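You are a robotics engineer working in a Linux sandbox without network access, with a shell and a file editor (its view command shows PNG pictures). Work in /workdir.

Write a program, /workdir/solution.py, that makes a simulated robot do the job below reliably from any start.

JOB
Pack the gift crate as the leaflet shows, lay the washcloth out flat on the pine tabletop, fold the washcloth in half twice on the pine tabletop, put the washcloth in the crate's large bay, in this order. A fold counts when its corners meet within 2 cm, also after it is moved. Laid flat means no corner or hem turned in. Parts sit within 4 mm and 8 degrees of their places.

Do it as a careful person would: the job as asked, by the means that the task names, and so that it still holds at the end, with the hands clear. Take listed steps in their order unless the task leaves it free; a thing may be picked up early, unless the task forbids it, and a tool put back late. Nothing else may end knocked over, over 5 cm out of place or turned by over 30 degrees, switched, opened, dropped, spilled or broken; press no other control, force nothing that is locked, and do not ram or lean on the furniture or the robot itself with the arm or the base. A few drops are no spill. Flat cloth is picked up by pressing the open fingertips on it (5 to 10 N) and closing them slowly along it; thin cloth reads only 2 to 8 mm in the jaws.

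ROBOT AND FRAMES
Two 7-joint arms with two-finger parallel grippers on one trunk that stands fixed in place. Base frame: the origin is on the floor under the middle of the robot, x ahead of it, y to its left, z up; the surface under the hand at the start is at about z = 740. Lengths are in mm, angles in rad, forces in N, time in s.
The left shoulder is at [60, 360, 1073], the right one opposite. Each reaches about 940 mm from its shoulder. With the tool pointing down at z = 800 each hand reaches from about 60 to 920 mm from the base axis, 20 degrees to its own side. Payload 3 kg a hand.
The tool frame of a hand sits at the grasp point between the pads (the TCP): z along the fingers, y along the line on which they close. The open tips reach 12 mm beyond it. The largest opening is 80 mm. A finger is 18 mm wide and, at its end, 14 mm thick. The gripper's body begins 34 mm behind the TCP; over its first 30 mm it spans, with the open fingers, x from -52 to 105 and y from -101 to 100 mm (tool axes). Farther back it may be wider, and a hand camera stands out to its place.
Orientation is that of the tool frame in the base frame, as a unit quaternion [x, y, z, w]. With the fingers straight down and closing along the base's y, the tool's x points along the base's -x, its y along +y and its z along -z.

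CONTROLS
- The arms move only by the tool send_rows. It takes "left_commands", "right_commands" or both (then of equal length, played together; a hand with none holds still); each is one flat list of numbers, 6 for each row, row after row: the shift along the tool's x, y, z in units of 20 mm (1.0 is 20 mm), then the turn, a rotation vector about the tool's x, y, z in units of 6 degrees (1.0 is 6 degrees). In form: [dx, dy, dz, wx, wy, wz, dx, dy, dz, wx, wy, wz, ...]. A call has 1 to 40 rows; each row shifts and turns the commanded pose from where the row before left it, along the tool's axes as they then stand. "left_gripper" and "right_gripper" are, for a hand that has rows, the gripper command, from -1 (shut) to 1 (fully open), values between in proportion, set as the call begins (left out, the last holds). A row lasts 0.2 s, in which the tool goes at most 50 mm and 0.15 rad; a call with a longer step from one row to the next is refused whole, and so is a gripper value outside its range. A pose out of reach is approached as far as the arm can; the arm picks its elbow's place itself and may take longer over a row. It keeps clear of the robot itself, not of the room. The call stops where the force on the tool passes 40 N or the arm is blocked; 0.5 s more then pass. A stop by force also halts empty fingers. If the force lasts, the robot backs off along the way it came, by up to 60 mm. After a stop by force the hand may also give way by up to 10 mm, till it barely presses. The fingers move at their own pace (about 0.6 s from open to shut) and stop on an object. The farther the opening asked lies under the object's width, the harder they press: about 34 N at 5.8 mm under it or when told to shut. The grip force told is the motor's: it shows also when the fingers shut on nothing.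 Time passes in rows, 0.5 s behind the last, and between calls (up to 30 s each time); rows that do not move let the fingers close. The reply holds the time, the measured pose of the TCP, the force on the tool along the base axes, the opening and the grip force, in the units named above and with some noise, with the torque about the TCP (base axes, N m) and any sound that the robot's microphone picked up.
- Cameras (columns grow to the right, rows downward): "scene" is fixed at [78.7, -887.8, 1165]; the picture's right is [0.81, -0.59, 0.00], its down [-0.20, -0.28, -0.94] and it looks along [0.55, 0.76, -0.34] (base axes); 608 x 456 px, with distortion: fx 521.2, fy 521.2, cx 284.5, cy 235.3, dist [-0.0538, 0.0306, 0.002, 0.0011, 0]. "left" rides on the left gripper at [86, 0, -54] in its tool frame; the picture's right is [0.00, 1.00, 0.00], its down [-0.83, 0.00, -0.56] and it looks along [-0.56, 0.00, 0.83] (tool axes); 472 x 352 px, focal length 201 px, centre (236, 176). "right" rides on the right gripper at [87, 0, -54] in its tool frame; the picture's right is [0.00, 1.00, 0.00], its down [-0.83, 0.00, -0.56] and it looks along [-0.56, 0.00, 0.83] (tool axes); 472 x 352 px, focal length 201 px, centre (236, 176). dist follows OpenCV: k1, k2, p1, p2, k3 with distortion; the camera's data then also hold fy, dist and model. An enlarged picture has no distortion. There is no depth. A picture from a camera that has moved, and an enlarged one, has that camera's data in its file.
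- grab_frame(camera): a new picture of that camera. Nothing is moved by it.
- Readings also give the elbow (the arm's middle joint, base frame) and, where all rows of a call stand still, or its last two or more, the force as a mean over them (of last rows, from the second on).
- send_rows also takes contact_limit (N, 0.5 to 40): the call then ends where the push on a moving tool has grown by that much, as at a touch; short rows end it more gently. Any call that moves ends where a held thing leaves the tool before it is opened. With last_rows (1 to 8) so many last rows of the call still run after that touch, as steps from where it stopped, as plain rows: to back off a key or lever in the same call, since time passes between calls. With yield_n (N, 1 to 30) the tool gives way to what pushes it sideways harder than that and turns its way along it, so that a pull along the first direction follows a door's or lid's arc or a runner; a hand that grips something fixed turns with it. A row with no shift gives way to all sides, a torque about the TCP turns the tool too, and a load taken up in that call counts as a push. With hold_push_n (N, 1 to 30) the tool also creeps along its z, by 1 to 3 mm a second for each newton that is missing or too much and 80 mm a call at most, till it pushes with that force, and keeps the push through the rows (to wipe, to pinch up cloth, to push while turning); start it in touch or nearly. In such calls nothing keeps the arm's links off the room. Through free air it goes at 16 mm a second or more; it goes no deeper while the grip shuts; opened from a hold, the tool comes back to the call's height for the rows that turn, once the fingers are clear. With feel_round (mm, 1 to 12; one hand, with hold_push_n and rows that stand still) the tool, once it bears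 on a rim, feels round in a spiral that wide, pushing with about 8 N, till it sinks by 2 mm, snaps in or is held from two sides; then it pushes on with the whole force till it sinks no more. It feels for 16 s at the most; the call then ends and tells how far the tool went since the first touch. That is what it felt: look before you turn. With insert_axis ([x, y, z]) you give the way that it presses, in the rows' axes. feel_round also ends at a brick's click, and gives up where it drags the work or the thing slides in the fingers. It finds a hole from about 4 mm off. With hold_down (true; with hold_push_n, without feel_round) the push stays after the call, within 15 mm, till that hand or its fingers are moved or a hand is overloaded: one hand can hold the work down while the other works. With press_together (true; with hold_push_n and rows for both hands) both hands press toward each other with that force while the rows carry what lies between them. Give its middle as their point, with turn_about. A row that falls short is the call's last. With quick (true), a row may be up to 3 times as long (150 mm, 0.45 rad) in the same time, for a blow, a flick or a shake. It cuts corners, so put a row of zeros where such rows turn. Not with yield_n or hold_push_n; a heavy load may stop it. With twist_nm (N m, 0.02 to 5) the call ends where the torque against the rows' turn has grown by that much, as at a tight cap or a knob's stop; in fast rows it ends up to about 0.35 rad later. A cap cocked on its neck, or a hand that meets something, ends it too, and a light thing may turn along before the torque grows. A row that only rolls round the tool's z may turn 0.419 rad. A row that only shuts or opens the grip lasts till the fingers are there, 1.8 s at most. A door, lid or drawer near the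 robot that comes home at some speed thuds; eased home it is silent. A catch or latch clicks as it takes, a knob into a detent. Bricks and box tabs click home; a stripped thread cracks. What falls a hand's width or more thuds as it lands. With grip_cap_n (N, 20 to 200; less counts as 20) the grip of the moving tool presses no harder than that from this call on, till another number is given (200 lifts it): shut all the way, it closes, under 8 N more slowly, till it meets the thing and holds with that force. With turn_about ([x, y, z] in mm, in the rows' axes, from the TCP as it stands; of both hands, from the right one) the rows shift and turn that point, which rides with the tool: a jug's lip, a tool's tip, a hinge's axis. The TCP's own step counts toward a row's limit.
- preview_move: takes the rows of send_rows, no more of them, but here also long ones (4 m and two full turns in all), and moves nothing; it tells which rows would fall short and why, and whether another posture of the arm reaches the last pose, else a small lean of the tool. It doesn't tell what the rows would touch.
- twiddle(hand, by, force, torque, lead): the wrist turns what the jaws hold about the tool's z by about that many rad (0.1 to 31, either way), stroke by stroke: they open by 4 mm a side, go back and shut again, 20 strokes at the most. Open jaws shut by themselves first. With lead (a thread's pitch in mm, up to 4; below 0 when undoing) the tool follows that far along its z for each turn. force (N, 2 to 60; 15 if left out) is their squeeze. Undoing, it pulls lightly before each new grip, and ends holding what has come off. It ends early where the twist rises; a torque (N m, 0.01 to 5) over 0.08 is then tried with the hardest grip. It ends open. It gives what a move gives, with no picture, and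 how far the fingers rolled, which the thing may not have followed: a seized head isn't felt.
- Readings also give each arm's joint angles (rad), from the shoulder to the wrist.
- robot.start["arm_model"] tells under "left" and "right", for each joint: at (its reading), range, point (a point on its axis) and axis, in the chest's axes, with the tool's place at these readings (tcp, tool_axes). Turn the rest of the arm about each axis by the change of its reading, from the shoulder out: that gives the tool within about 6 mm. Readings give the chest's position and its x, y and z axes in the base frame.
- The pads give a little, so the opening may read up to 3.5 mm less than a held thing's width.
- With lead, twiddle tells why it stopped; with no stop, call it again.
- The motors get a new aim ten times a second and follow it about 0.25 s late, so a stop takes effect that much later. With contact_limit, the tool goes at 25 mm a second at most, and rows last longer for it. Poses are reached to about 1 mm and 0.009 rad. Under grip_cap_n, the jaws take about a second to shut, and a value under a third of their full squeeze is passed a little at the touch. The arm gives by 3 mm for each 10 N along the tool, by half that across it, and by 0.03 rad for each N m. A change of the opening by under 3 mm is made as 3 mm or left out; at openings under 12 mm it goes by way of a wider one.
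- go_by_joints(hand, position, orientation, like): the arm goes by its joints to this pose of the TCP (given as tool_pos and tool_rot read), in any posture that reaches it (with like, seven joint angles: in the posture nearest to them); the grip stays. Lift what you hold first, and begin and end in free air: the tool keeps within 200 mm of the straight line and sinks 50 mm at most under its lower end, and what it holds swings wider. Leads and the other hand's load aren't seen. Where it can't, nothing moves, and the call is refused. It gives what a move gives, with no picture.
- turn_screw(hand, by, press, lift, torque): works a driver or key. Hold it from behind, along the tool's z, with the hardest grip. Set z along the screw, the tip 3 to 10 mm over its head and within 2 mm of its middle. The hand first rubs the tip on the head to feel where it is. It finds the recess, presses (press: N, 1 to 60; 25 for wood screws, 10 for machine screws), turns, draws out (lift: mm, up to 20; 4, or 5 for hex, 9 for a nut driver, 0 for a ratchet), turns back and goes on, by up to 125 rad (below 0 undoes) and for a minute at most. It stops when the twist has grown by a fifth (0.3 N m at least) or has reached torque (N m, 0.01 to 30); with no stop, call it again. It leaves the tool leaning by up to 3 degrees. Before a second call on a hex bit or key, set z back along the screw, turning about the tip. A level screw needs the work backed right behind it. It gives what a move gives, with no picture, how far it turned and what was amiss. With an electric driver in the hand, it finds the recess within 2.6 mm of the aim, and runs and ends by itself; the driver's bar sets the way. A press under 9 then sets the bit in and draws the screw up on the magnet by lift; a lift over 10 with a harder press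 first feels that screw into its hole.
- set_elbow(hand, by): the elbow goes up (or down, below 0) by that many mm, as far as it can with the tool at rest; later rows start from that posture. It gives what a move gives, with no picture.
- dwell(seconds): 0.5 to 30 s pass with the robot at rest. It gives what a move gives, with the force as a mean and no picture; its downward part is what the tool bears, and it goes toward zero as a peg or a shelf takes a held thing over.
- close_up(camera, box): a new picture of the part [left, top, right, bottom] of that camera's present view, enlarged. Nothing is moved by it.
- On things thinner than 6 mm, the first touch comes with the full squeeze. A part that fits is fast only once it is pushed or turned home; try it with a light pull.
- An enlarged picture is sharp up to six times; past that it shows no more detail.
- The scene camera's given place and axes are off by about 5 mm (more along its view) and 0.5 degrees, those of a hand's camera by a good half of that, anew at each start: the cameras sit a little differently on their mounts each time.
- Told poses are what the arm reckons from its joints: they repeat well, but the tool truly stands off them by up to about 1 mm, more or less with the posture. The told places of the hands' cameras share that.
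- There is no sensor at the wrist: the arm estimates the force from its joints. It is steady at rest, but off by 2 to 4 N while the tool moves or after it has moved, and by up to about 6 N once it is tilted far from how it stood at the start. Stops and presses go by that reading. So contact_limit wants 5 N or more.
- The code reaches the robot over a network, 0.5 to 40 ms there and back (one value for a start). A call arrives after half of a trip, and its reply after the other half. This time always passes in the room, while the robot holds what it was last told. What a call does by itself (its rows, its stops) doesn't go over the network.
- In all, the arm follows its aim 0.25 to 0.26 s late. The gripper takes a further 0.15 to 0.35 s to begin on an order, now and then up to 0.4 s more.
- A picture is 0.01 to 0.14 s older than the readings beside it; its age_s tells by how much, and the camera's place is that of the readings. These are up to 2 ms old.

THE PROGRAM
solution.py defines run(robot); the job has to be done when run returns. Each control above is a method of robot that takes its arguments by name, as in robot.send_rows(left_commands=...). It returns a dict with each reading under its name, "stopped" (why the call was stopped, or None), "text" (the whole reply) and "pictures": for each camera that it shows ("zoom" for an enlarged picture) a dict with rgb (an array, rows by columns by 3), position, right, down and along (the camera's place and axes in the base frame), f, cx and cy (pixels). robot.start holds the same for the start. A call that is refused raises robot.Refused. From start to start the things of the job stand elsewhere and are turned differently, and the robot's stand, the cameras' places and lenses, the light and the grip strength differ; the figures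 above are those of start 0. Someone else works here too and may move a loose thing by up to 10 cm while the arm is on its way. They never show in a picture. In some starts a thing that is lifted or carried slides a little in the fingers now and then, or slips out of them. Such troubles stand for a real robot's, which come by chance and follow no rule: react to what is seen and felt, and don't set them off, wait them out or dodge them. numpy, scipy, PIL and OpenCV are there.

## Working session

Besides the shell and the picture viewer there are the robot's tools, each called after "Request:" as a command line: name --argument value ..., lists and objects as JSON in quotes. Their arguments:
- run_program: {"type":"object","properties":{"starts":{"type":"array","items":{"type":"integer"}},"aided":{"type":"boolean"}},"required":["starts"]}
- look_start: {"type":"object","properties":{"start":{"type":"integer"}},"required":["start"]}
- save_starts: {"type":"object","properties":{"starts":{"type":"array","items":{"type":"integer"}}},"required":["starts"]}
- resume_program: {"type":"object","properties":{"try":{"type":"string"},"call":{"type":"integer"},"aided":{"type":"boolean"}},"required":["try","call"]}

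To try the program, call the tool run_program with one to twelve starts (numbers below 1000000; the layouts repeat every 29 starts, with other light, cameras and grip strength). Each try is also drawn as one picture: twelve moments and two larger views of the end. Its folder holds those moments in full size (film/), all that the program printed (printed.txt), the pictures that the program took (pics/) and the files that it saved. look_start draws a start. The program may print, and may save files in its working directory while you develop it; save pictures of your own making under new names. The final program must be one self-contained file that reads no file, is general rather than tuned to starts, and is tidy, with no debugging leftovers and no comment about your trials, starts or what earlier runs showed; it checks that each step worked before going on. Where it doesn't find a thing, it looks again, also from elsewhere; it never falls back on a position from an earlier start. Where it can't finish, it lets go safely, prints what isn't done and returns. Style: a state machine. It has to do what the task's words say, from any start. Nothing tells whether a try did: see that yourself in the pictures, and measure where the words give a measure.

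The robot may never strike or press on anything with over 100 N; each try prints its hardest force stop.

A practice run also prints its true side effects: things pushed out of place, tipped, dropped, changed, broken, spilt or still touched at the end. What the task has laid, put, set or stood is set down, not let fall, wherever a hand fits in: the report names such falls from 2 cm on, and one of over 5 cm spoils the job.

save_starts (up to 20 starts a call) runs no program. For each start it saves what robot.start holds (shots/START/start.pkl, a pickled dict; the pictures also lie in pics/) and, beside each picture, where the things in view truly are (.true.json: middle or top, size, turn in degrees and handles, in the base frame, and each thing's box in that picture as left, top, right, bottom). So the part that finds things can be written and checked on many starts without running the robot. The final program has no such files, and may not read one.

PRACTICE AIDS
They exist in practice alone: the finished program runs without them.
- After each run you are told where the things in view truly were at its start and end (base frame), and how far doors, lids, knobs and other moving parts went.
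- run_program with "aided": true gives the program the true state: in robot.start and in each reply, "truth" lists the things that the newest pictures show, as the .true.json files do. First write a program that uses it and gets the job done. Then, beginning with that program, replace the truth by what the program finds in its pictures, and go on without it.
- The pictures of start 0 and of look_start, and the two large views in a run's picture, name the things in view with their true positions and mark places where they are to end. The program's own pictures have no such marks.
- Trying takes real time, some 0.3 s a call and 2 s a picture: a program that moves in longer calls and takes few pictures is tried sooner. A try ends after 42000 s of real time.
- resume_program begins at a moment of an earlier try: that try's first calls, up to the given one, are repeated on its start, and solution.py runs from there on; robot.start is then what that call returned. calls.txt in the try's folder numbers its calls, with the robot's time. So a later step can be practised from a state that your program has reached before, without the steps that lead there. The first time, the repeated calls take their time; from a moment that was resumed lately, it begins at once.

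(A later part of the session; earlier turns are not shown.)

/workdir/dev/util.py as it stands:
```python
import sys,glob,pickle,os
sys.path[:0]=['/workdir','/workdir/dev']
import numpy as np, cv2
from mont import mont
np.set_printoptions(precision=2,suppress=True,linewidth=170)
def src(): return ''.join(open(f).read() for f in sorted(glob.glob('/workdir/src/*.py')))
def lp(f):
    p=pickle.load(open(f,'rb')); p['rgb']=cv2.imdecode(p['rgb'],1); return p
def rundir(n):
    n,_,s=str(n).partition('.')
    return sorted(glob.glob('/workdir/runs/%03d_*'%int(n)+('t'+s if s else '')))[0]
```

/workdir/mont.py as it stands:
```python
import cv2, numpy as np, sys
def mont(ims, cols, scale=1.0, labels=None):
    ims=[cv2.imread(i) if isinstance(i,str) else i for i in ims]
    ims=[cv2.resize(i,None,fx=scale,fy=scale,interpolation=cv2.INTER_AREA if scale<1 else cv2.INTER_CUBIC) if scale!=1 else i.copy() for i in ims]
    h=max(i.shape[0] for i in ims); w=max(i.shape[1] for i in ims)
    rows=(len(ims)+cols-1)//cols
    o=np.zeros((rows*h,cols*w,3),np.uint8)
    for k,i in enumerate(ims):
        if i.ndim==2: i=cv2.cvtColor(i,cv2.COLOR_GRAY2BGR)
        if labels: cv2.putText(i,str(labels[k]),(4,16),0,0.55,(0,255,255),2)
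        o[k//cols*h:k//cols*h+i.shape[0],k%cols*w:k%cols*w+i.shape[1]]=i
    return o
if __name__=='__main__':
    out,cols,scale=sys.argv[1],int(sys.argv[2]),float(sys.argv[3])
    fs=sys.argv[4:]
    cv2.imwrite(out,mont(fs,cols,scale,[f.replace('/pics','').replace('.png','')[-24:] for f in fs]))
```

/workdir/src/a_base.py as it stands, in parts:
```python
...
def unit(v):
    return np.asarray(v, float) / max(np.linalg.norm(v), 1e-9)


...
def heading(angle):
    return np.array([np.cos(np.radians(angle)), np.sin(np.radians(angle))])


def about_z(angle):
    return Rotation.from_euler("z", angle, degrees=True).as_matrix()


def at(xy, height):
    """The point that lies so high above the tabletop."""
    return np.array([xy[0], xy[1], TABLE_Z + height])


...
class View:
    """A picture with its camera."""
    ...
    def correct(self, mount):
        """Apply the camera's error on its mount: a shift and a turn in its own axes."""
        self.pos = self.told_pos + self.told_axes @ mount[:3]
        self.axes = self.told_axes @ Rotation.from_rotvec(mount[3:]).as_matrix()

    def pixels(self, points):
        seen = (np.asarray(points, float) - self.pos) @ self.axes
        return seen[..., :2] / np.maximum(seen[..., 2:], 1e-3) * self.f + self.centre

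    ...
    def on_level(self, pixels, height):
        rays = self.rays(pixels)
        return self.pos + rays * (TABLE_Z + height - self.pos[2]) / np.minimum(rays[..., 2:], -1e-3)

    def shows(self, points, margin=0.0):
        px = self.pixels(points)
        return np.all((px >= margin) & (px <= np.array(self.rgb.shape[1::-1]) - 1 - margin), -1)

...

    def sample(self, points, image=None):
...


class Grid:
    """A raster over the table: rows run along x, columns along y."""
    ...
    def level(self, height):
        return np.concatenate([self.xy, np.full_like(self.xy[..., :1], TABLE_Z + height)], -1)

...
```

View /workdir/tmp/a.png

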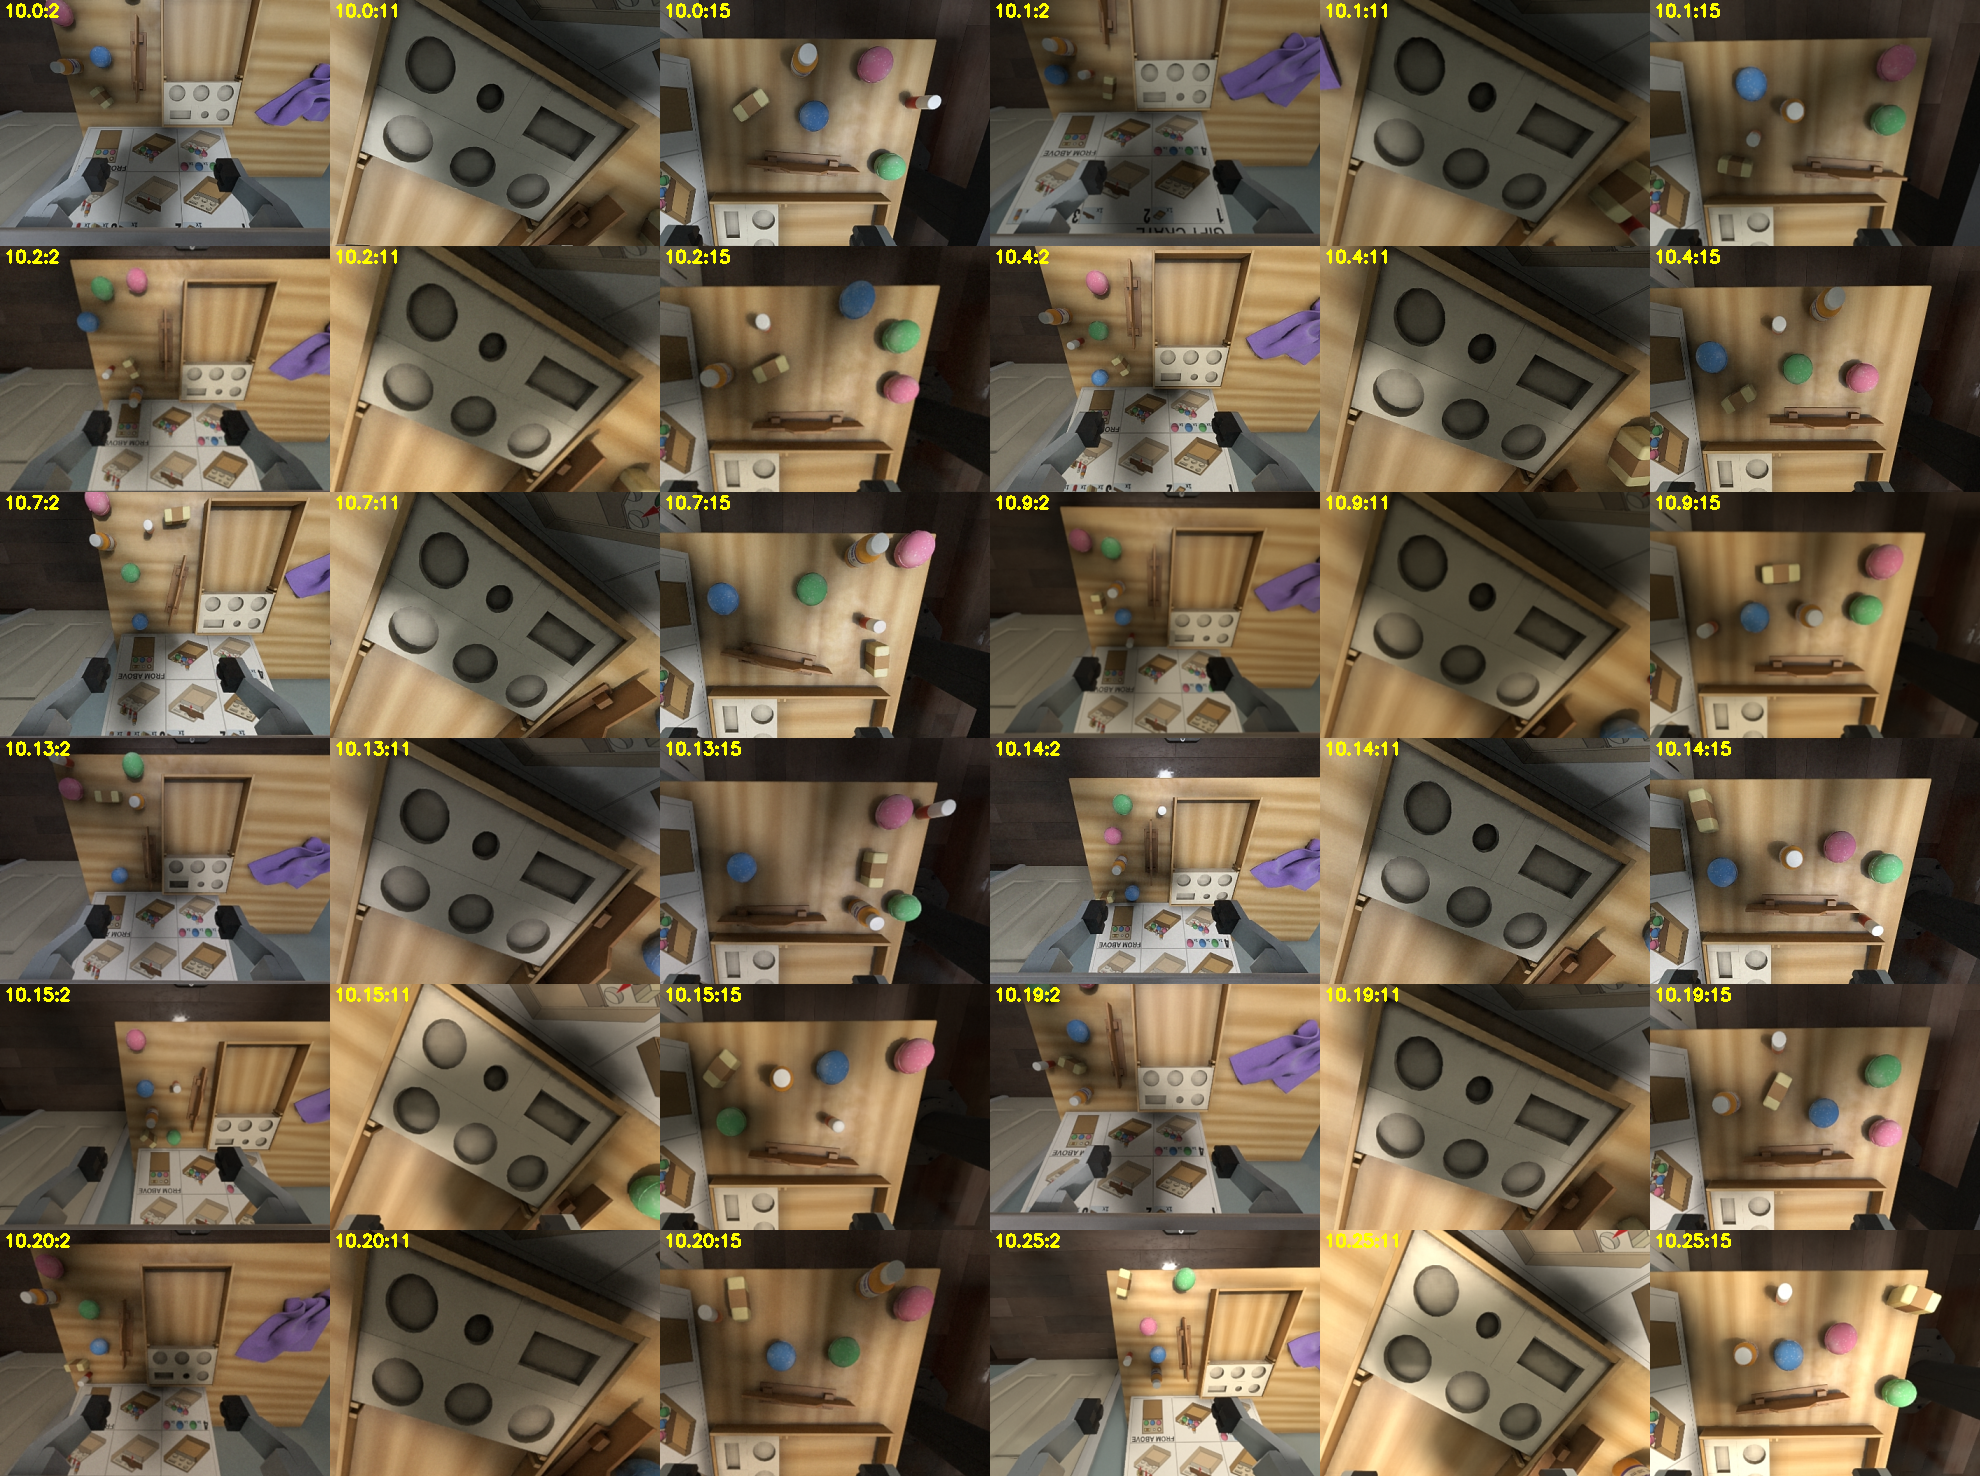

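```bash
cd /workdir && cat > src/b_see.py <<'E'


# ---------------------------------------------------------------- seeing edges

def strokes(corners, length=4.0, closed=False, trim=0.0):
    """A line through the corners, cut into short strokes (n x 2 x 3); `trim` is left out at each corner."""
    corners = np.asarray(corners, float)
    cut = []
    for a, b in itertools.pairwise(np.vstack([corners, corners[:1]]) if closed else corners):
        a, b = a + unit(b - a) * trim, b - unit(b - a) * trim
        cut += itertools.pairwise(np.linspace(a, b, max(1, round(np.linalg.norm(b - a) / length)) + 1))
    return np.array(cut)


def ring(xy, radius, height, count=28, start=0.0, sweep=360.0):
    """Strokes along a level circle, counter-clockwise."""
    radius /= np.cos(np.radians(sweep / count / 2))
    angles = start + np.linspace(0, sweep, count + 1)
    return np.array(list(itertools.pairwise(at(xy + radius * heading(a), height) for a in angles)))


def box_corners(xy, half, height):
    return np.array([at(np.add(xy, np.multiply(half, signs)), height) for signs in ((1, 1), (-1, 1), (-1, -1), (1, -1))])


def placed(points, spot):
    """Points of a thing's own frame, with the thing at the spot (x, y, yaw)."""
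    return np.asarray(points, float) @ about_z(spot[2]).T + [spot[0], spot[1], 0.0]


class Edges:
    """Where a picture shows an edge near each stroke of an outline.

    In an image of one channel the edge has to rise to the stroke's right; in one of several any change counts.
    """

    def __init__(self, view, image, outline, reach):
        self.view = view
        ends = view.pixels(outline)
        along = ends[:, 1] - ends[:, 0]
        self.normal = along[:, ::-1] * [-1, 1] / np.maximum(np.linalg.norm(along, axis=1, keepdims=True), 1e-6)
        self.scale = (outline.mean(1) - view.pos) @ view.axes[:, 2] / view.f
        blur = max(0.3, 0.7 * np.median(self.scale))
        step = blur / 2
        offsets = np.arange(-np.ceil(reach / step) - 5, np.ceil(reach / step) + 6) * step
        across = self.normal[:, None] * (offsets / self.scale[:, None])[..., None]
        profile = np.mean([view.read(image, (ends[:, 0] + along * share)[:, None] + across)
                           for share in (0.1, 0.3, 0.5, 0.7, 0.9)], 0)
        slope = ndimage.gaussian_filter1d(profile, 2.0, axis=1, order=1) / step
        slope = np.linalg.norm(slope, axis=2) if slope.ndim == 3 else slope
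        peaks = (slope[:, 5:-5] >= slope[:, 4:-6]) & (slope[:, 5:-5] > slope[:, 6:-4]) & (slope[:, 5:-5] > 0)
        best = 5 + np.argmax(slope[:, 5:-5] * peaks * (1 - 0.4 * (offsets[5:-5] / reach) ** 2), 1)
        before, peak, after = (slope[np.arange(len(best)), best + k] for k in (-1, 0, 1))
        shift = offsets[best] + step * np.clip((after - before) / (2 * np.maximum(2 * peak - before - after, 1e-9)), -1, 1)
        self.pixels = ends.mean(1) + self.normal * (shift / self.scale)[:, None]
        self.open = view.shows(outline.mean(1), 3.0)
        self.strength = np.where(peaks.any(1) & self.open, peak, 0.0)
        self.weight = np.minimum(1.0, self.strength / (np.percentile(self.strength[self.open], 70) + 1e-9)
                                 ) if self.open.any() else self.strength

    def misses(self, outline):
        """How far (mm) each stroke lies from its edge."""
        return np.sum((self.view.pixels(outline.mean(1)) - self.pixels) * self.normal, 1) * self.scale

    def hits(self, outline, within):
        return (np.abs(self.misses(outline)) < within) & (self.weight > 0.2)


def fit_outline(sights, outline, guess, reaches, leeway):
    """Lay outline(parameters, view) on the edges of (view, image) pairs; `leeway` is how far each may stray.

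    Returns the parameters and the share of the strokes in view that found their edge.
    """
    guess = np.array(guess, float)
    found = guess
    for reach in reaches:
        edges = [Edges(view, image, outline(found, view), reach) for view, image in sights]

        def misfit(trial):
            misses = np.concatenate([e.misses(outline(trial, e.view)) for e in edges]) / (reach / 4)
            damped = np.sign(misses) * np.sqrt(np.log1p(misses ** 2)) * np.concatenate([e.weight for e in edges])
            return np.r_[damped, (trial - guess) / leeway]

        found = least_squares(misfit, found, x_scale=leeway, max_nfev=15).x
    hits = sum(e.hits(outline(found, e.view), reaches[-1] / 2).sum() for e in edges)
    return found, hits / max(sum(e.open.sum() for e in edges), 0.3 * sum(len(e.open) for e in edges))


def brightness(view):
    return view.rgb.astype(np.float32).mean(2)


def edge_directions(image, softness):
    """The gradient of a raster along x and y, with all but the faintest edges brought to the same strength."""
    slopes = np.stack([ndimage.gaussian_filter(image, 0.9, order=order) for order in ((1, 0), (0, 1))], -1)
    return (slopes / (np.linalg.norm(slopes, axis=-1, keepdims=True) + softness)).astype(np.float32)


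def match(grid, image, template, radius, yaws):
    """The score and the yaw with which template(points in the thing's frame) fits best at each cell."""
    cells = np.ceil(radius / grid.step)
    own = Grid([-cells * grid.step] * 2, [(cells + 0.5) * grid.step] * 2, grid.step)
    scores = []
    for yaw in yaws:
        kernel = np.atleast_3d(template(own.xy @ about_z(yaw)[:2, :2])).astype(np.float32)
        scores.append(sum(cv2.filter2D(np.atleast_3d(image)[..., k], -1, kernel[..., k], borderType=cv2.BORDER_CONSTANT)
                          for k in range(kernel.shape[2])))
    return np.max(scores, 0), np.asarray(yaws, float)[np.argmax(scores, 0)]


def best_cell(grid, score, yaw):
    cell = np.unravel_index(np.argmax(score), score.shape)
    return np.r_[grid.xy[cell], yaw[cell]], float(score[cell])


def box_distance(xy, half, rounding=0.0):
    over = np.abs(xy) - np.asarray(half) + rounding
    return np.linalg.norm(np.maximum(over, 0), axis=-1) + np.minimum(over.max(-1), 0) - rounding
E
python3 - <<'E'
import re
s=open('/workdir/src/a_base.py').read()
s=s.replace('''    def sample(self, points, image=None):
        px = np.clip(self.pixels(points), -1e4, 1e4).astype(np.float32)
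        return cv2.remap(self.rgb if image is None else image, px[..., 0], px[..., 1], cv2.INTER_LINEAR)
''','''    @staticmethod
    def read(image, pixels):
        px = np.clip(pixels, -1e4, 1e4).astype(np.float32)
        return cv2.remap(image, px[..., 0], px[..., 1], cv2.INTER_LINEAR, borderMode=cv2.BORDER_REPLICATE)

    def sample(self, points, image=None):
        return self.read(self.rgb if image is None else image, self.pixels(points))
''')
open('/workdir/src/a_base.py','w').write(s)
E
cat > dev/g2.py <<'E'
from util import *
exec(src())
# geometry: h, ball x, ball dy, ball r, row x, soap y, hx, hy, balm y, r, bottle y, r
g0=np.array([32,67.5,62.5,21,128,-52,13,29,16,10.8,66,18.])
def rims(g):
    h=g[0]
    return np.vstack([ring(np.array([g[1],y]),g[3],h) for y in(-g[2],0,g[2])]+[strokes(box_corners((g[4],g[5]),(13,29),h),closed=True,trim=2)*[g[6]/13,g[7]/29,1]+[g[4]*(1-g[6]/13),g[5]*(1-g[7]/29),0],ring(np.array([g[4],g[8]]),g[9],h,16),ring(np.array([g[4],g[10]]),g[11],h)])
res=[]
for d in sorted(glob.glob('runs/010_*')):
    P=[lp(d+'/c%03d.pkl'%n) for n in(5,7,9,11,13)]; V=[View(p) for p in P]
    c=[t for t in P[0]['truth'] if t['name']=='pine gift crate'][0]['centre'][:2]
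    def outline(p,v):
        v.correct(p[3:9]); return placed(rims(p[9:]),p[:3])
    lee=np.r_[30,30,10,[5]*3,[.01]*3,3,1e-3,[3]*10]
    p,q=fit_outline([(v,brightness(v)) for v in V],outline,np.r_[c,0,np.zeros(6),g0],(7,4,2,1,1),lee)
    print(d[-7:],'%.2f'%q,p[:3]-np.r_[c,0],p[3:6],np.degrees(p[6:9]),p[9:]); res.append(np.r_[p[:3]-np.r_[c,0],p[9:]])
print(np.mean(res,0),np.std(res,0))
E
time python3 dev/g2.py
```

```text
Traceback (most recent call last):
  File "/workdir/dev/g2.py", line 15, in <module>
    p,q=fit_outline([(v,brightness(v)) for v in V],outline,np.r_[c,0,np.zeros(6),g0],(7,4,2,1,1),lee)
        ~~~~~~~~~~~^^^^^^^^^^^^^^^^^^^^^^^^^^^^^^^^^^^^^^^^^^^^^^^^^^^^^^^^^^^^^^^^^^^^^^^^^^^^^^^^^^
  File "<string>", line 341, in fit_outline
  File "<string>", line 337, in misfit
  File "<string>", line 320, in misses
ValueError: operands could not be broadcast together with shapes (166,2) (168,2) 

real	0m1.404s
user	0m1.804s
sys	0m0.104s
```

```bash
cd /workdir && python3 - <<'E'
s=open('/workdir/src/b_see.py').read()
s=s.replace("max(1, round(np.linalg.norm(b - a) / length)) + 1))","int(np.linalg.norm(b - a) / length + 1.99)))")
s=s.replace('''    angles = start + np.linspace(0, sweep, count + 1)
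    return np.array(list(itertools.pairwise(at(xy + radius * heading(a), height) for a in angles)))
''','''    points = at(xy, height) + radius * np.pad(heading(start + np.linspace(0, sweep, count + 1)).T, ((0, 0), (0, 1)))
    return np.stack([points[:-1], points[1:]], 1)
''')
open('/workdir/src/b_see.py','w').write(s)
E
time python3 dev/g2.py
```

```text
_start0 0.95 [ 1.15  0.23 -0.04] [ 1.69  3.86 -3.73] [-0.08  0.19 -0.12] [ 35.97  67.5   63.06  21.4  127.57 -52.16  13.15  29.22  15.98  10.67  66.07  18.09]
_start1 0.98 [1.44 0.99 0.25] [-2.77 -0.62  3.19] [-0.01 -0.24  0.07] [ 29.64  67.5   63.26  21.36 127.81 -52.24  13.12  29.19  16.14  10.61  66.39  18.1 ]
start13 0.98 [ 0.97  0.31 -0.16] [ 1.22 -5.92 -0.36] [-0.06 -0.01 -0.18] [ 29.9   67.5   63.05  21.34 127.5  -52.06  13.12  29.19  16.15  10.64  66.08  17.98]
start14 0.99 [ 1.64 -0.39  0.03] [-3.27 -0.42 -1.91] [-0.16 -0.22 -0.13] [ 34.    67.5   63.07  21.4  127.56 -52.08  13.13  29.22  16.03  10.69  66.05  18.09]
start15 0.95 [1.46 0.2  0.01] [3.31 0.09 0.16] [-0.39 -0.13  0.  ] [ 34.69  67.5   63.27  21.39 127.76 -52.25  13.07  29.27  16.07  10.62  66.36  18.05]
start19 0.97 [ 0.42  0.86 -0.23] [-3.74 -2.37 -2.4 ] [ 0.29 -0.57  0.26] [ 29.2   67.5   63.07  21.32 127.6  -52.08  13.11  29.11  16.04  10.6   66.01  18.  ]
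_start2 0.85 [ 0.69  0.9  -0.44] [ 0.4   3.59 -1.91] [ 0.14 -0.25  0.43] [ 40.15  67.5   62.79  21.2  127.32 -51.9   13.    28.86  15.79  10.53  65.64  17.93]
start20 0.98 [ 0.25 -0.23 -0.15] [ 0.63 -5.43  9.75] [-0.01 -0.43  0.06] [ 25.76  67.5   62.95  21.27 127.46 -51.94  13.06  29.07  16.02  10.52  65.97  17.94]
start25 0.97 [-1.15 -1.32  0.87] [-4.    1.72 -2.63] [-0.14  0.88 -0.02] [ 42.63  67.5   62.47  21.14 127.17 -51.6   13.02  28.97  15.95  10.57  65.45  17.82]
_start4 0.98 [0.25 0.21 0.09] [-1.93 -0.2  -0.66] [ 0.01 -0.02 -0.03] [ 35.79  67.5   63.2   21.46 127.73 -52.22  13.23  29.28  16.07  10.72  66.21  18.14]
_start7 0.97 [ 1.55 -1.16 -0.11] [ 0.97 -4.18  3.04] [ 0.    0.12 -0.01] [ 30.29  67.5   63.13  21.41 127.64 -52.16  13.18  29.27  16.09  10.7   66.19  18.11]
_start9 0.95 [ 1.53 -0.29  0.22] [ 0.36 -1.44 -1.87] [-0.04  0.41 -0.43] [ 34.85  67.5   63.09  21.26 127.61 -52.19  13.05  29.08  16.02  10.53  66.07  17.96]
[  0.85   0.02   0.03  33.57  67.5   63.03  21.33 127.56 -52.07  13.1   29.14  16.03  10.62  66.04  18.02] [0.78 0.71 0.31 4.64 0.   0.21 0.09 0.17 0.18 0.06 0.13 0.09 0.07 0.26 0.09]
real	0m27.117s
user	0m51.705s
sys	0m0.060s
```

```bash
cd /workdir && cat > dev/g3.py <<'E'
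from util import *
exec(src())
def rims(h):
    return np.vstack([ring((68.5,y),21.25,h) for y in(-63,0,63)]+[strokes(box_corners((128.5,-52),(13,29),h),closed=True,trim=2),ring((128.5,16),10.5,h,16),ring((128.5,66),18,h)])
H=float(sys.argv[1]); RI=rims(H); ims=[]
for d in [rundir('10.14'),rundir('10.7')]:
    P=[lp(d+'/c%03d.pkl'%n) for n in(5,7,9,11,13)]; V=[View(p) for p in P]
    c=[t for t in P[0]['truth'] if t['name']=='pine gift crate'][0]['centre'][:2]
    def outline(p,v):
        v.correct(p[3:9]); return placed(RI,p[:3])
    lee=np.r_[30,30,10,[5]*3,[.01]*3]
    p,q=fit_outline([(v,brightness(v)) for v in V],outline,np.r_[c,0,np.zeros(6)],(7,4,2,1,1),lee)
    print(d[-7:],'%.2f'%q,p[:3]-np.r_[c,0],p[3:6],np.degrees(p[6:9]))
    for v in V:
        s,q=fit_outline([(v,brightness(v))],lambda s,v:placed(RI,s),p[:3],(2,1),lee[:3]); print('   ',s-p[:3],q)
    for sg in(-1,1):
      for v in V:
        G=Grid([16,sg*94-18],[48,sg*94+18],0.1)
        im=cv2.remap(v.rgb,*np.moveaxis(v.pixels(placed(G.level(40),p[:3])).astype('f'),-1,0),cv2.INTER_CUBIC)
        im=np.uint8(np.clip(im*(220/np.percentile(im,99)),0,255))
        for a in range(20,48,5):
            for b in range(80,111,5): cv2.circle(im,(int((sg*b-G.low[1])*10),int((a-16)*10)),2 if (a,b)==(30,100) else 1,(0,0,255),-1)
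        ims.append(im[...,::-1])
cv2.imwrite('tmp/a.png',mont(ims,5,1.0))
E
python3 dev/g3.py 34
```

```text
start14 0.98 [ 0.62 -0.33 -0.02] [-3.03 -0.44 -1.5 ] [-0.13 -0.29 -0.1 ]
    [ 0.02 -0.02  0.02] 1.0
    [-0.1  -0.08 -0.  ] 0.9761904761904762
    [ 0.05  0.15 -0.03] 0.9702380952380952
    [-0.02  0.01 -0.  ] 0.9880952380952381
    [ 0.01 -0.08 -0.01] 0.9791666666666666
_start7 0.97 [ 0.56 -1.07 -0.2 ] [ 1.43 -2.16  0.6 ] [ 0.02 -0.01  0.04]
    [0.06 0.2  0.01] 1.0
    [ 0.03 -0.2   0.04] 0.9761904761904762
    [ 0.06 -0.04 -0.  ] 0.9345238095238095
    [-0.03  0.07 -0.01] 0.9642857142857143
    [-0.12 -0.09 -0.01] 0.9477611940298507
```

View /workdir/tmp/a.png

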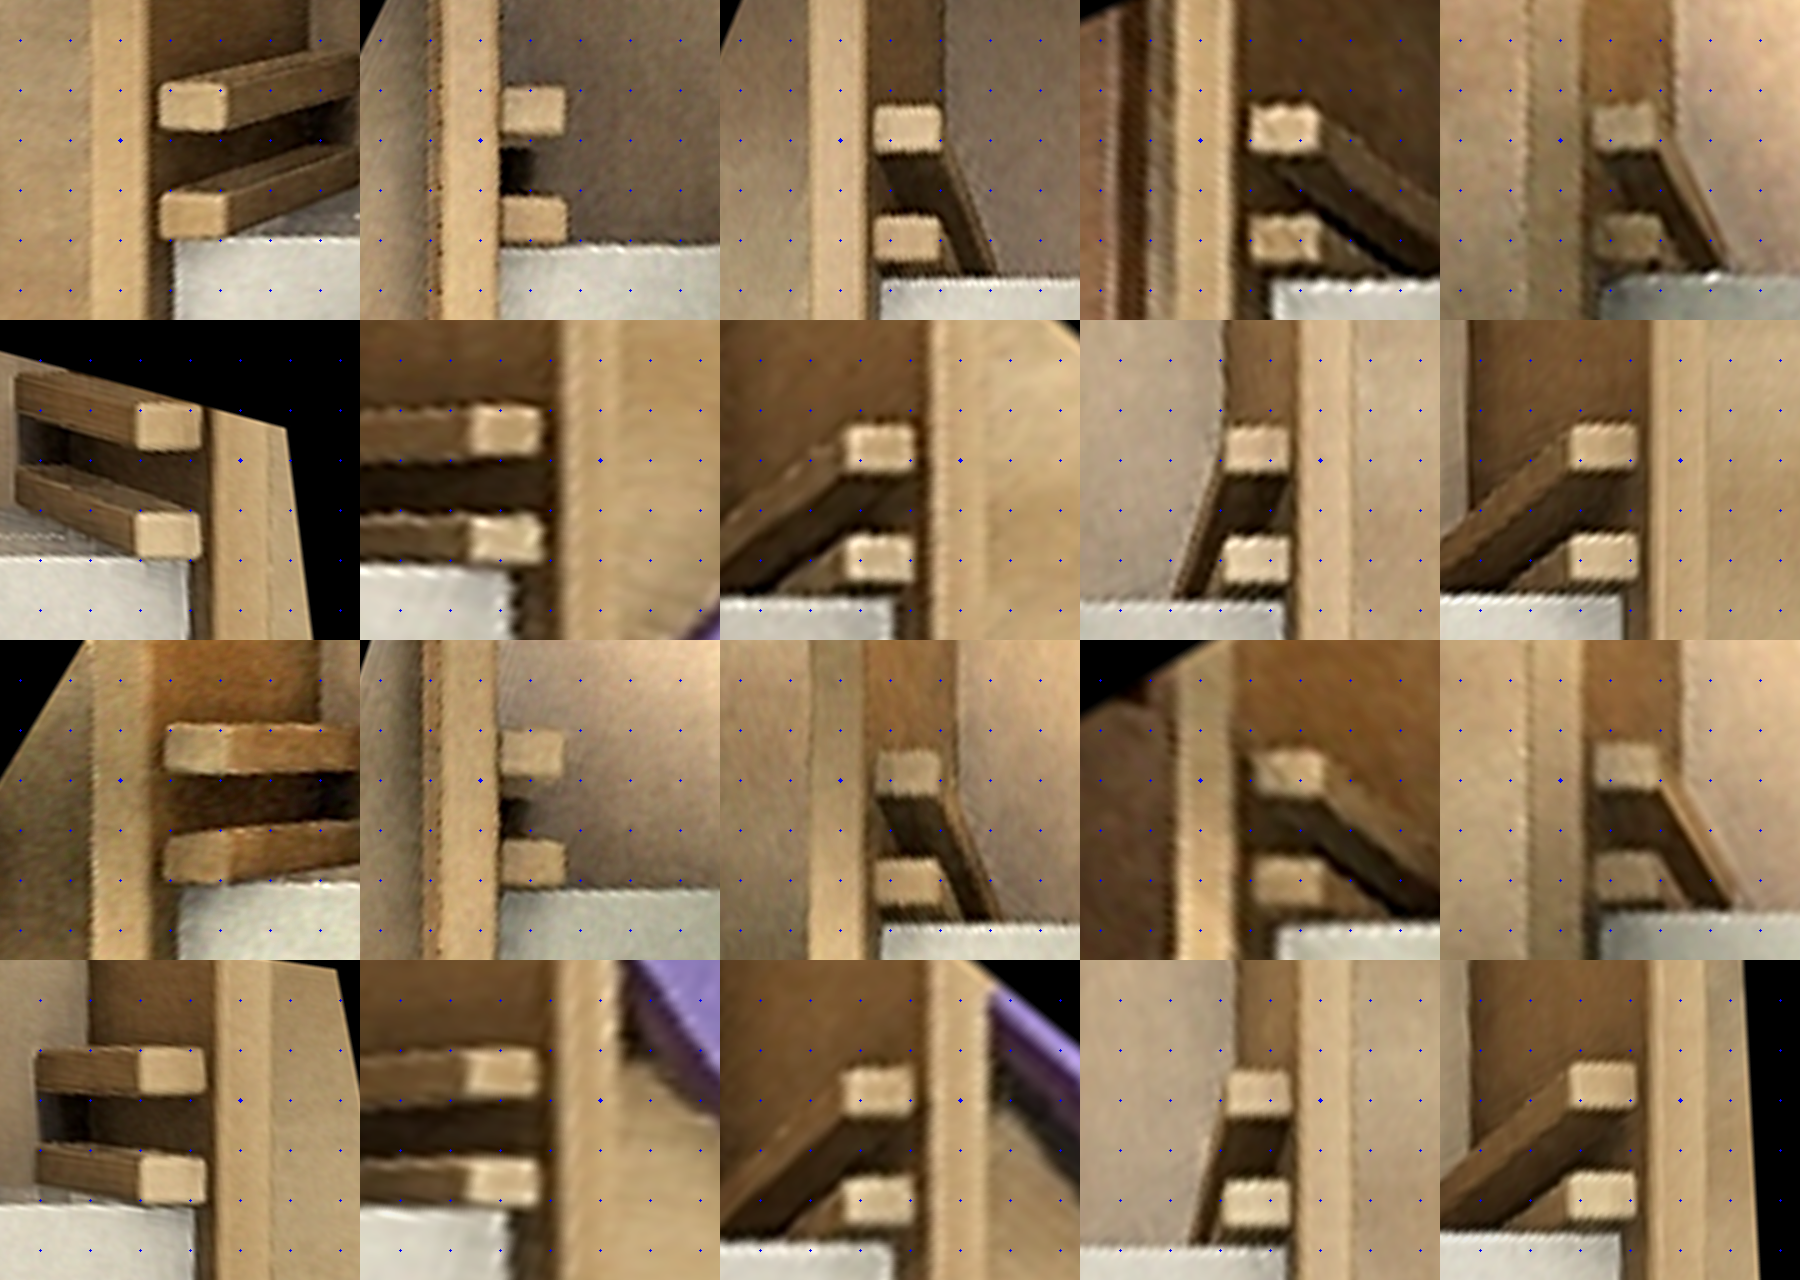

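```bash
cd /workdir && cat > dev/g4.py <<'E'
from util import *
exec(src())
def rims(h):
    return np.vstack([ring((69,y),21.25,h) for y in(-63,0,63)]+[strokes(box_corners((129,-52),(13,29),h),closed=True,trim=2),ring((129,16),10.5,h,16),ring((129,66),18,h)])
RI=rims(35); cal={}; res=[]
for d in sorted(glob.glob('runs/010_*')):
    P=[lp(d+'/c%03d.pkl'%n) for n in(5,7,9,11,13)]; V=[View(p) for p in P]
    c=[t for t in P[0]['truth'] if t['name']=='pine gift crate'][0]['centre'][:2]
    def outline(p,v):
        v.correct(p[3:9]); return placed(RI,p[:3])
    lee=np.r_[30,30,10,[5]*3,[.01]*3]; S=[(v,brightness(v)) for v in V]
    p,q=fit_outline(S,outline,np.r_[c,0,np.zeros(6)],(10,10,6,4,2,1,1),lee)
    cal[int(d.split('start')[1])]=p
    def cleats(g,v): return placed(np.vstack([strokes(box_corners((a,0),(2.1,3.1),0)[::-1],1,closed=True,trim=.7)+[g[0],b*g[1],g[2]] for a in(-5.5,5.5) for b in(-1,1)]),p[:3])
    g,q2=fit_outline(S,cleats,[33.5,95,38],(1,.7),[3,3,5])
    def rim(g,v): return placed(np.vstack([strokes([at((40,0),0),at((150,0),0)])*[1,1,1]+[0,-g[0],g[1]],strokes([at((150,0),0),at((40,0),0)])+[0,g[0],g[1]],strokes([at((0,-90),0),at((0,90),0)])+[g[2],0,g[1]]]),p[:3])
    r,q3=fit_outline(S,rim,[98,40,158],(1.5,.7),[3,5,3])
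    print(d[-7:],'%.2f'%q,p[:3]-np.r_[c,0],p[3:6],np.degrees(p[6:9]),g,'%.2f'%q2,r,'%.2f'%q3); res.append(np.r_[p[:2]-c,p[3:6],g,r])
print(np.mean(res,0),np.std(res,0))
pickle.dump(cal,open('tmp/cal10.pkl','wb'))
ims=[]
for s in(0,1,2,7,13,20):
    for n in(15,):
        P=lp(rundir('10.%d'%s)+'/c%03d.pkl'%n); v=View(P,cal[s][3:])
        for t in P['truth']:
            if t['name'] in('guest soap','lip balm','bubble bath bottle'):
                c=np.array(t['centre'][:2]); ims.append(v.sample(Grid(c-45,c+45,.4).level(t['foot_top_z'][1]-740))[...,::-1])
        t=[t for t in P['truth'] if t['name']=='crate divider'][0]
        im=v.sample(placed(Grid([-45,-135],[45,135],.4).level(41),t['centre'][:2]+[t['yaw']+90]))[...,::-1]
        ims+=np.split(im,3,1)
cv2.imwrite('tmp/a.png',mont(ims,6,1.0))
E
python3 dev/g4.py
```

```text
_start0 0.93 [-0.35  0.28 -0.09] [ 1.89  3.29 -2.48] [-0.06  0.13 -0.09] [32.99 94.5  37.57] 0.68 [ 97.91  39.88 158.73] 0.64
_start1 0.97 [0.02 1.02 0.2 ] [-2.17  2.4  -0.37] [ 0.04 -0.4   0.06] [32.63 94.76 37.2 ] 0.58 [ 98.26  39.63 159.06] 0.74
start13 0.98 [-0.55  0.32 -0.19] [ 1.45 -3.26 -4.25] [-0.09 -0.08 -0.17] [32.9  94.29 37.67] 0.69 [ 97.97  39.86 158.82] 0.73
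start14 0.98 [ 0.05 -0.43  0.03] [-3.16  0.21 -2.28] [-0.11 -0.24 -0.13] [33.03 94.29 37.79] 0.84 [ 98.11  39.71 158.66] 0.87
start15 0.93 [-0.04  0.15 -0.01] [3.56 0.2  0.73] [-0.36 -0.21  0.  ] [32.96 94.45 37.94] 0.52 [ 98.3   39.51 159.25] 0.80
start19 0.97 [-1.03  0.92 -0.28] [-3.42  0.67 -6.92] [ 0.26 -0.66  0.28] [33.18 94.17 38.38] 0.57 [ 98.11  39.66 158.95] 0.78
_start2 0.83 [-0.91  0.97 -0.5 ] [0.07 0.48 1.88] [ 0.05 -0.19  0.51] [33.18 93.96 38.58] 0.53 [ 98.17  39.68 158.83] 0.67
start20 0.98 [-1.26 -0.15 -0.18] [ 0.78 -0.41  1.98] [-0.06 -0.47  0.07] [32.98 94.14 37.92] 0.54 [ 97.97  39.88 158.82] 0.84
start25 0.83 [-1.37  0.72  0.15] [-2.38 -2.44  2.18] [-0.11  0.22  0.5 ] [33.07 94.21 37.85] 0.53 [ 98.13  39.57 159.27] 0.72
_start4 0.96 [-1.21  0.28  0.01] [-1.55 -0.73  0.86] [ 0.04 -0.12  0.01] [33.03 94.39 37.85] 0.77 [ 98.25  39.39 158.99] 0.81
_start7 0.97 [ 0.06 -1.06 -0.2 ] [ 1.44 -1.59 -0.22] [ 0.02 -0.01  0.05] [32.9  94.41 37.57] 0.79 [ 98.32  39.34 159.44] 0.80
_start9 0.94 [ 0.07 -0.28  0.19] [ 0.56 -1.45 -1.76] [-0.06  0.36 -0.42] [32.65 94.4  37.33] 0.53 [ 98.42  39.35 159.04] 0.70
[ -0.54   0.23  -0.24  -0.22  -0.89  32.96  94.33  37.8   98.16  39.62 158.99] [0.56 0.61 2.14 1.8  2.66 0.17 0.19 0.38 0.15 0.19 0.23]
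```

View /workdir/tmp/a.png

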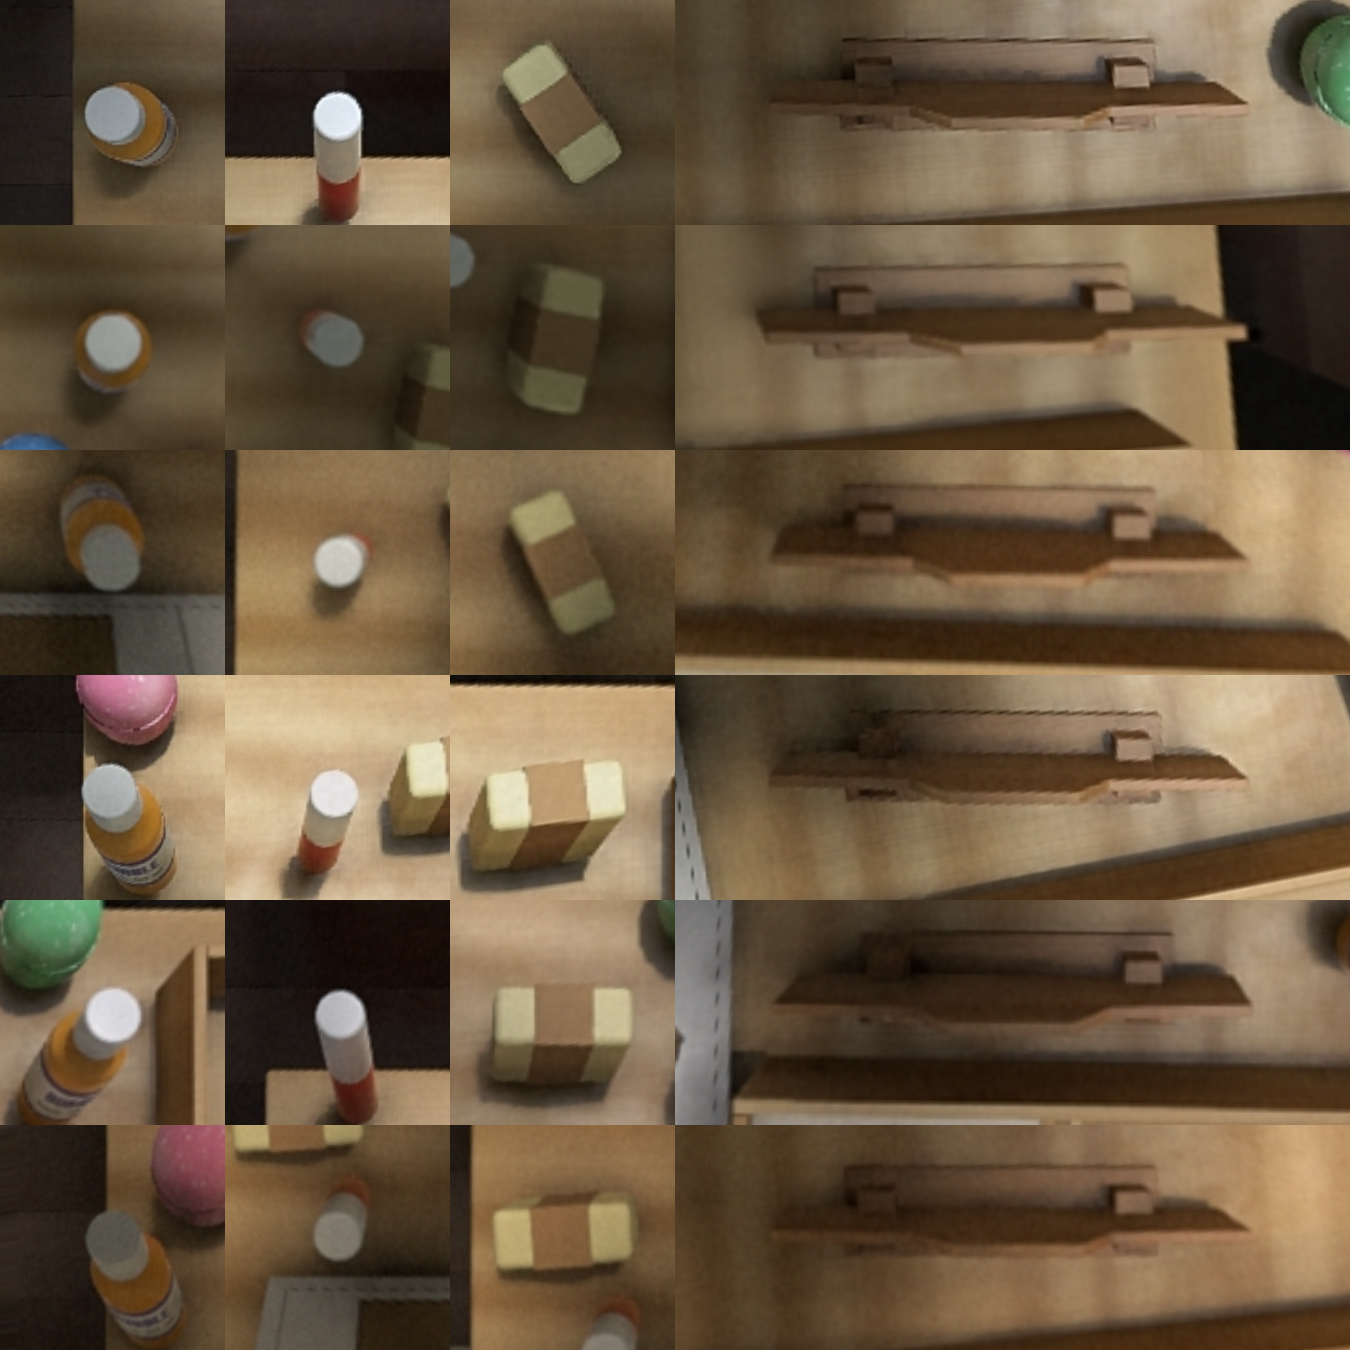

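```bash
cd /workdir
cat > dev/g5.py <<'E'
from util import *
exec(src())
cal=pickle.load(open('tmp/cal10.pkl','rb'))
def chroma(v):
    l=np.log(cv2.GaussianBlur(v.rgb.astype('f'),(0,0),1.0)+6)
    return np.dstack([l[...,0]-l[...,1],l[...,2]-l[...,1]])
ims=[]; pts={}
for s,p in cal.items():
    for n in(15,17):
        P=lp(rundir('10.%d'%s)+'/c%03d.pkl'%n); v=View(P,p[3:]); C=chroma(v)
        tb=v.sample(placed(Grid([-190,-350],[170,-125],12).level(0),p[:3]),C).reshape(-1,2); m=np.median(tb,0); C-=m
        if n==15: print(s,m,end=';')
        add=lambda k,q: pts.setdefault(k,[]).extend(v.sample(np.array(q).reshape(1,-1,3),C).reshape(-1,2))
        pts.setdefault('table',[]).extend(tb-m)
        add('floor',placed(Grid([-190,-450],[170,-400],40).level(0),p[:3]))
        for t in P['truth']:
            sp=t.get('centre',[0,0])[:2]+[t.get('yaw',0)]
            if t['name']=='guest soap': add('pale',placed([at((a,b),40) for a in(-20,20) for b in(-5,5)],sp)); add('band',placed([at((a,b),40) for a in(-5,5) for b in(-5,5)],sp))
            if t['name']=='crate divider': add('brown',placed([at((a,0),30) for a in range(-80,81,20)],sp))
            if t['name']=='lip balm':
                add('white',[at(sp,58)])
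                if np.linalg.norm(v.pos[:2]-sp[:2])>80: add('red',[at(sp,2)])
            if t['name']=='bubble bath bottle': add('white',[at(sp,84)]); add('orange',[at(sp[:2]+unit(v.pos[:2]-sp[:2])*14,62)])
            if t['name']=='gift ball': add('ball',placed([at((a,b),25) for a in(-10,10) for b in(-10,10)],sp))
        if n==15 and s in(0,1,2,7,13,25):
            ims+=[v.rgb[...,::-1],cv2.applyColorMap(np.uint8(np.clip(128+500*(C[...,0]+.55*C[...,1]),0,255)),cv2.COLORMAP_JET),cv2.applyColorMap(np.uint8(np.clip(128+250*C[...,1],0,255)),cv2.COLORMAP_JET)]
im=np.full((700,900,3),255,np.uint8)
col=dict(table=(160,160,160),floor=(0,0,0),pale=(0,200,200),band=(200,0,200),brown=(0,60,130),white=(255,200,0),red=(0,0,255),orange=(0,140,255),ball=(0,180,0))
for k,c in col.items():
    q=np.array(pts[k]); print('\n',k,np.median(q,0),np.std(q,0),np.percentile(q@[1,.55],[5,50,95]),end='')
    for a,b in q: cv2.circle(im,(int(400+a*400),int(350-b*350)),1 if k=='table' else 2,c,-1)
cv2.imwrite('tmp/b.png',im); cv2.imwrite('tmp/a.png',mont(ims,6,.65))
E
python3 dev/g5.py
```

```text
0 [ 0.14 -0.26];1 [ 0.16 -0.34];13 [ 0.18 -0.27];14 [ 0.16 -0.27];15 [ 0.22 -0.37];19 [ 0.2  -0.33];2 [ 0.19 -0.34];20 [ 0.24 -0.38];25 [ 0.2  -0.36];4 [ 0.18 -0.34];7 [ 0.15 -0.27];9 [ 0.22 -0.41];
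 table [ 0. -0.] [0.14 0.15] [-0.14  0.    0.09]
 floor [-0.02  0.18] [0.04 0.03] [-0.01  0.08  0.12]
 pale [-0.13  0.01] [0.02 0.05] [-0.15 -0.13 -0.09]
 band [ 0.05 -0.04] [0.01 0.02] [-0.    0.03  0.05]
 brown [ 0.18 -0.19] [0.04 0.07] [0.04 0.08 0.11]
 white [-0.19  0.3 ] [0.01 0.02] [-0.05 -0.02 -0.01]
 red [0.29 0.06] [0.3  0.13] [0.03 0.3  0.66]
 orange [ 0.2  -0.55] [0.03 0.14] [-0.19 -0.1  -0.03]
 ball [-0.53  0.49] [0.42 0.29] [-0.73 -0.22  0.63]
```

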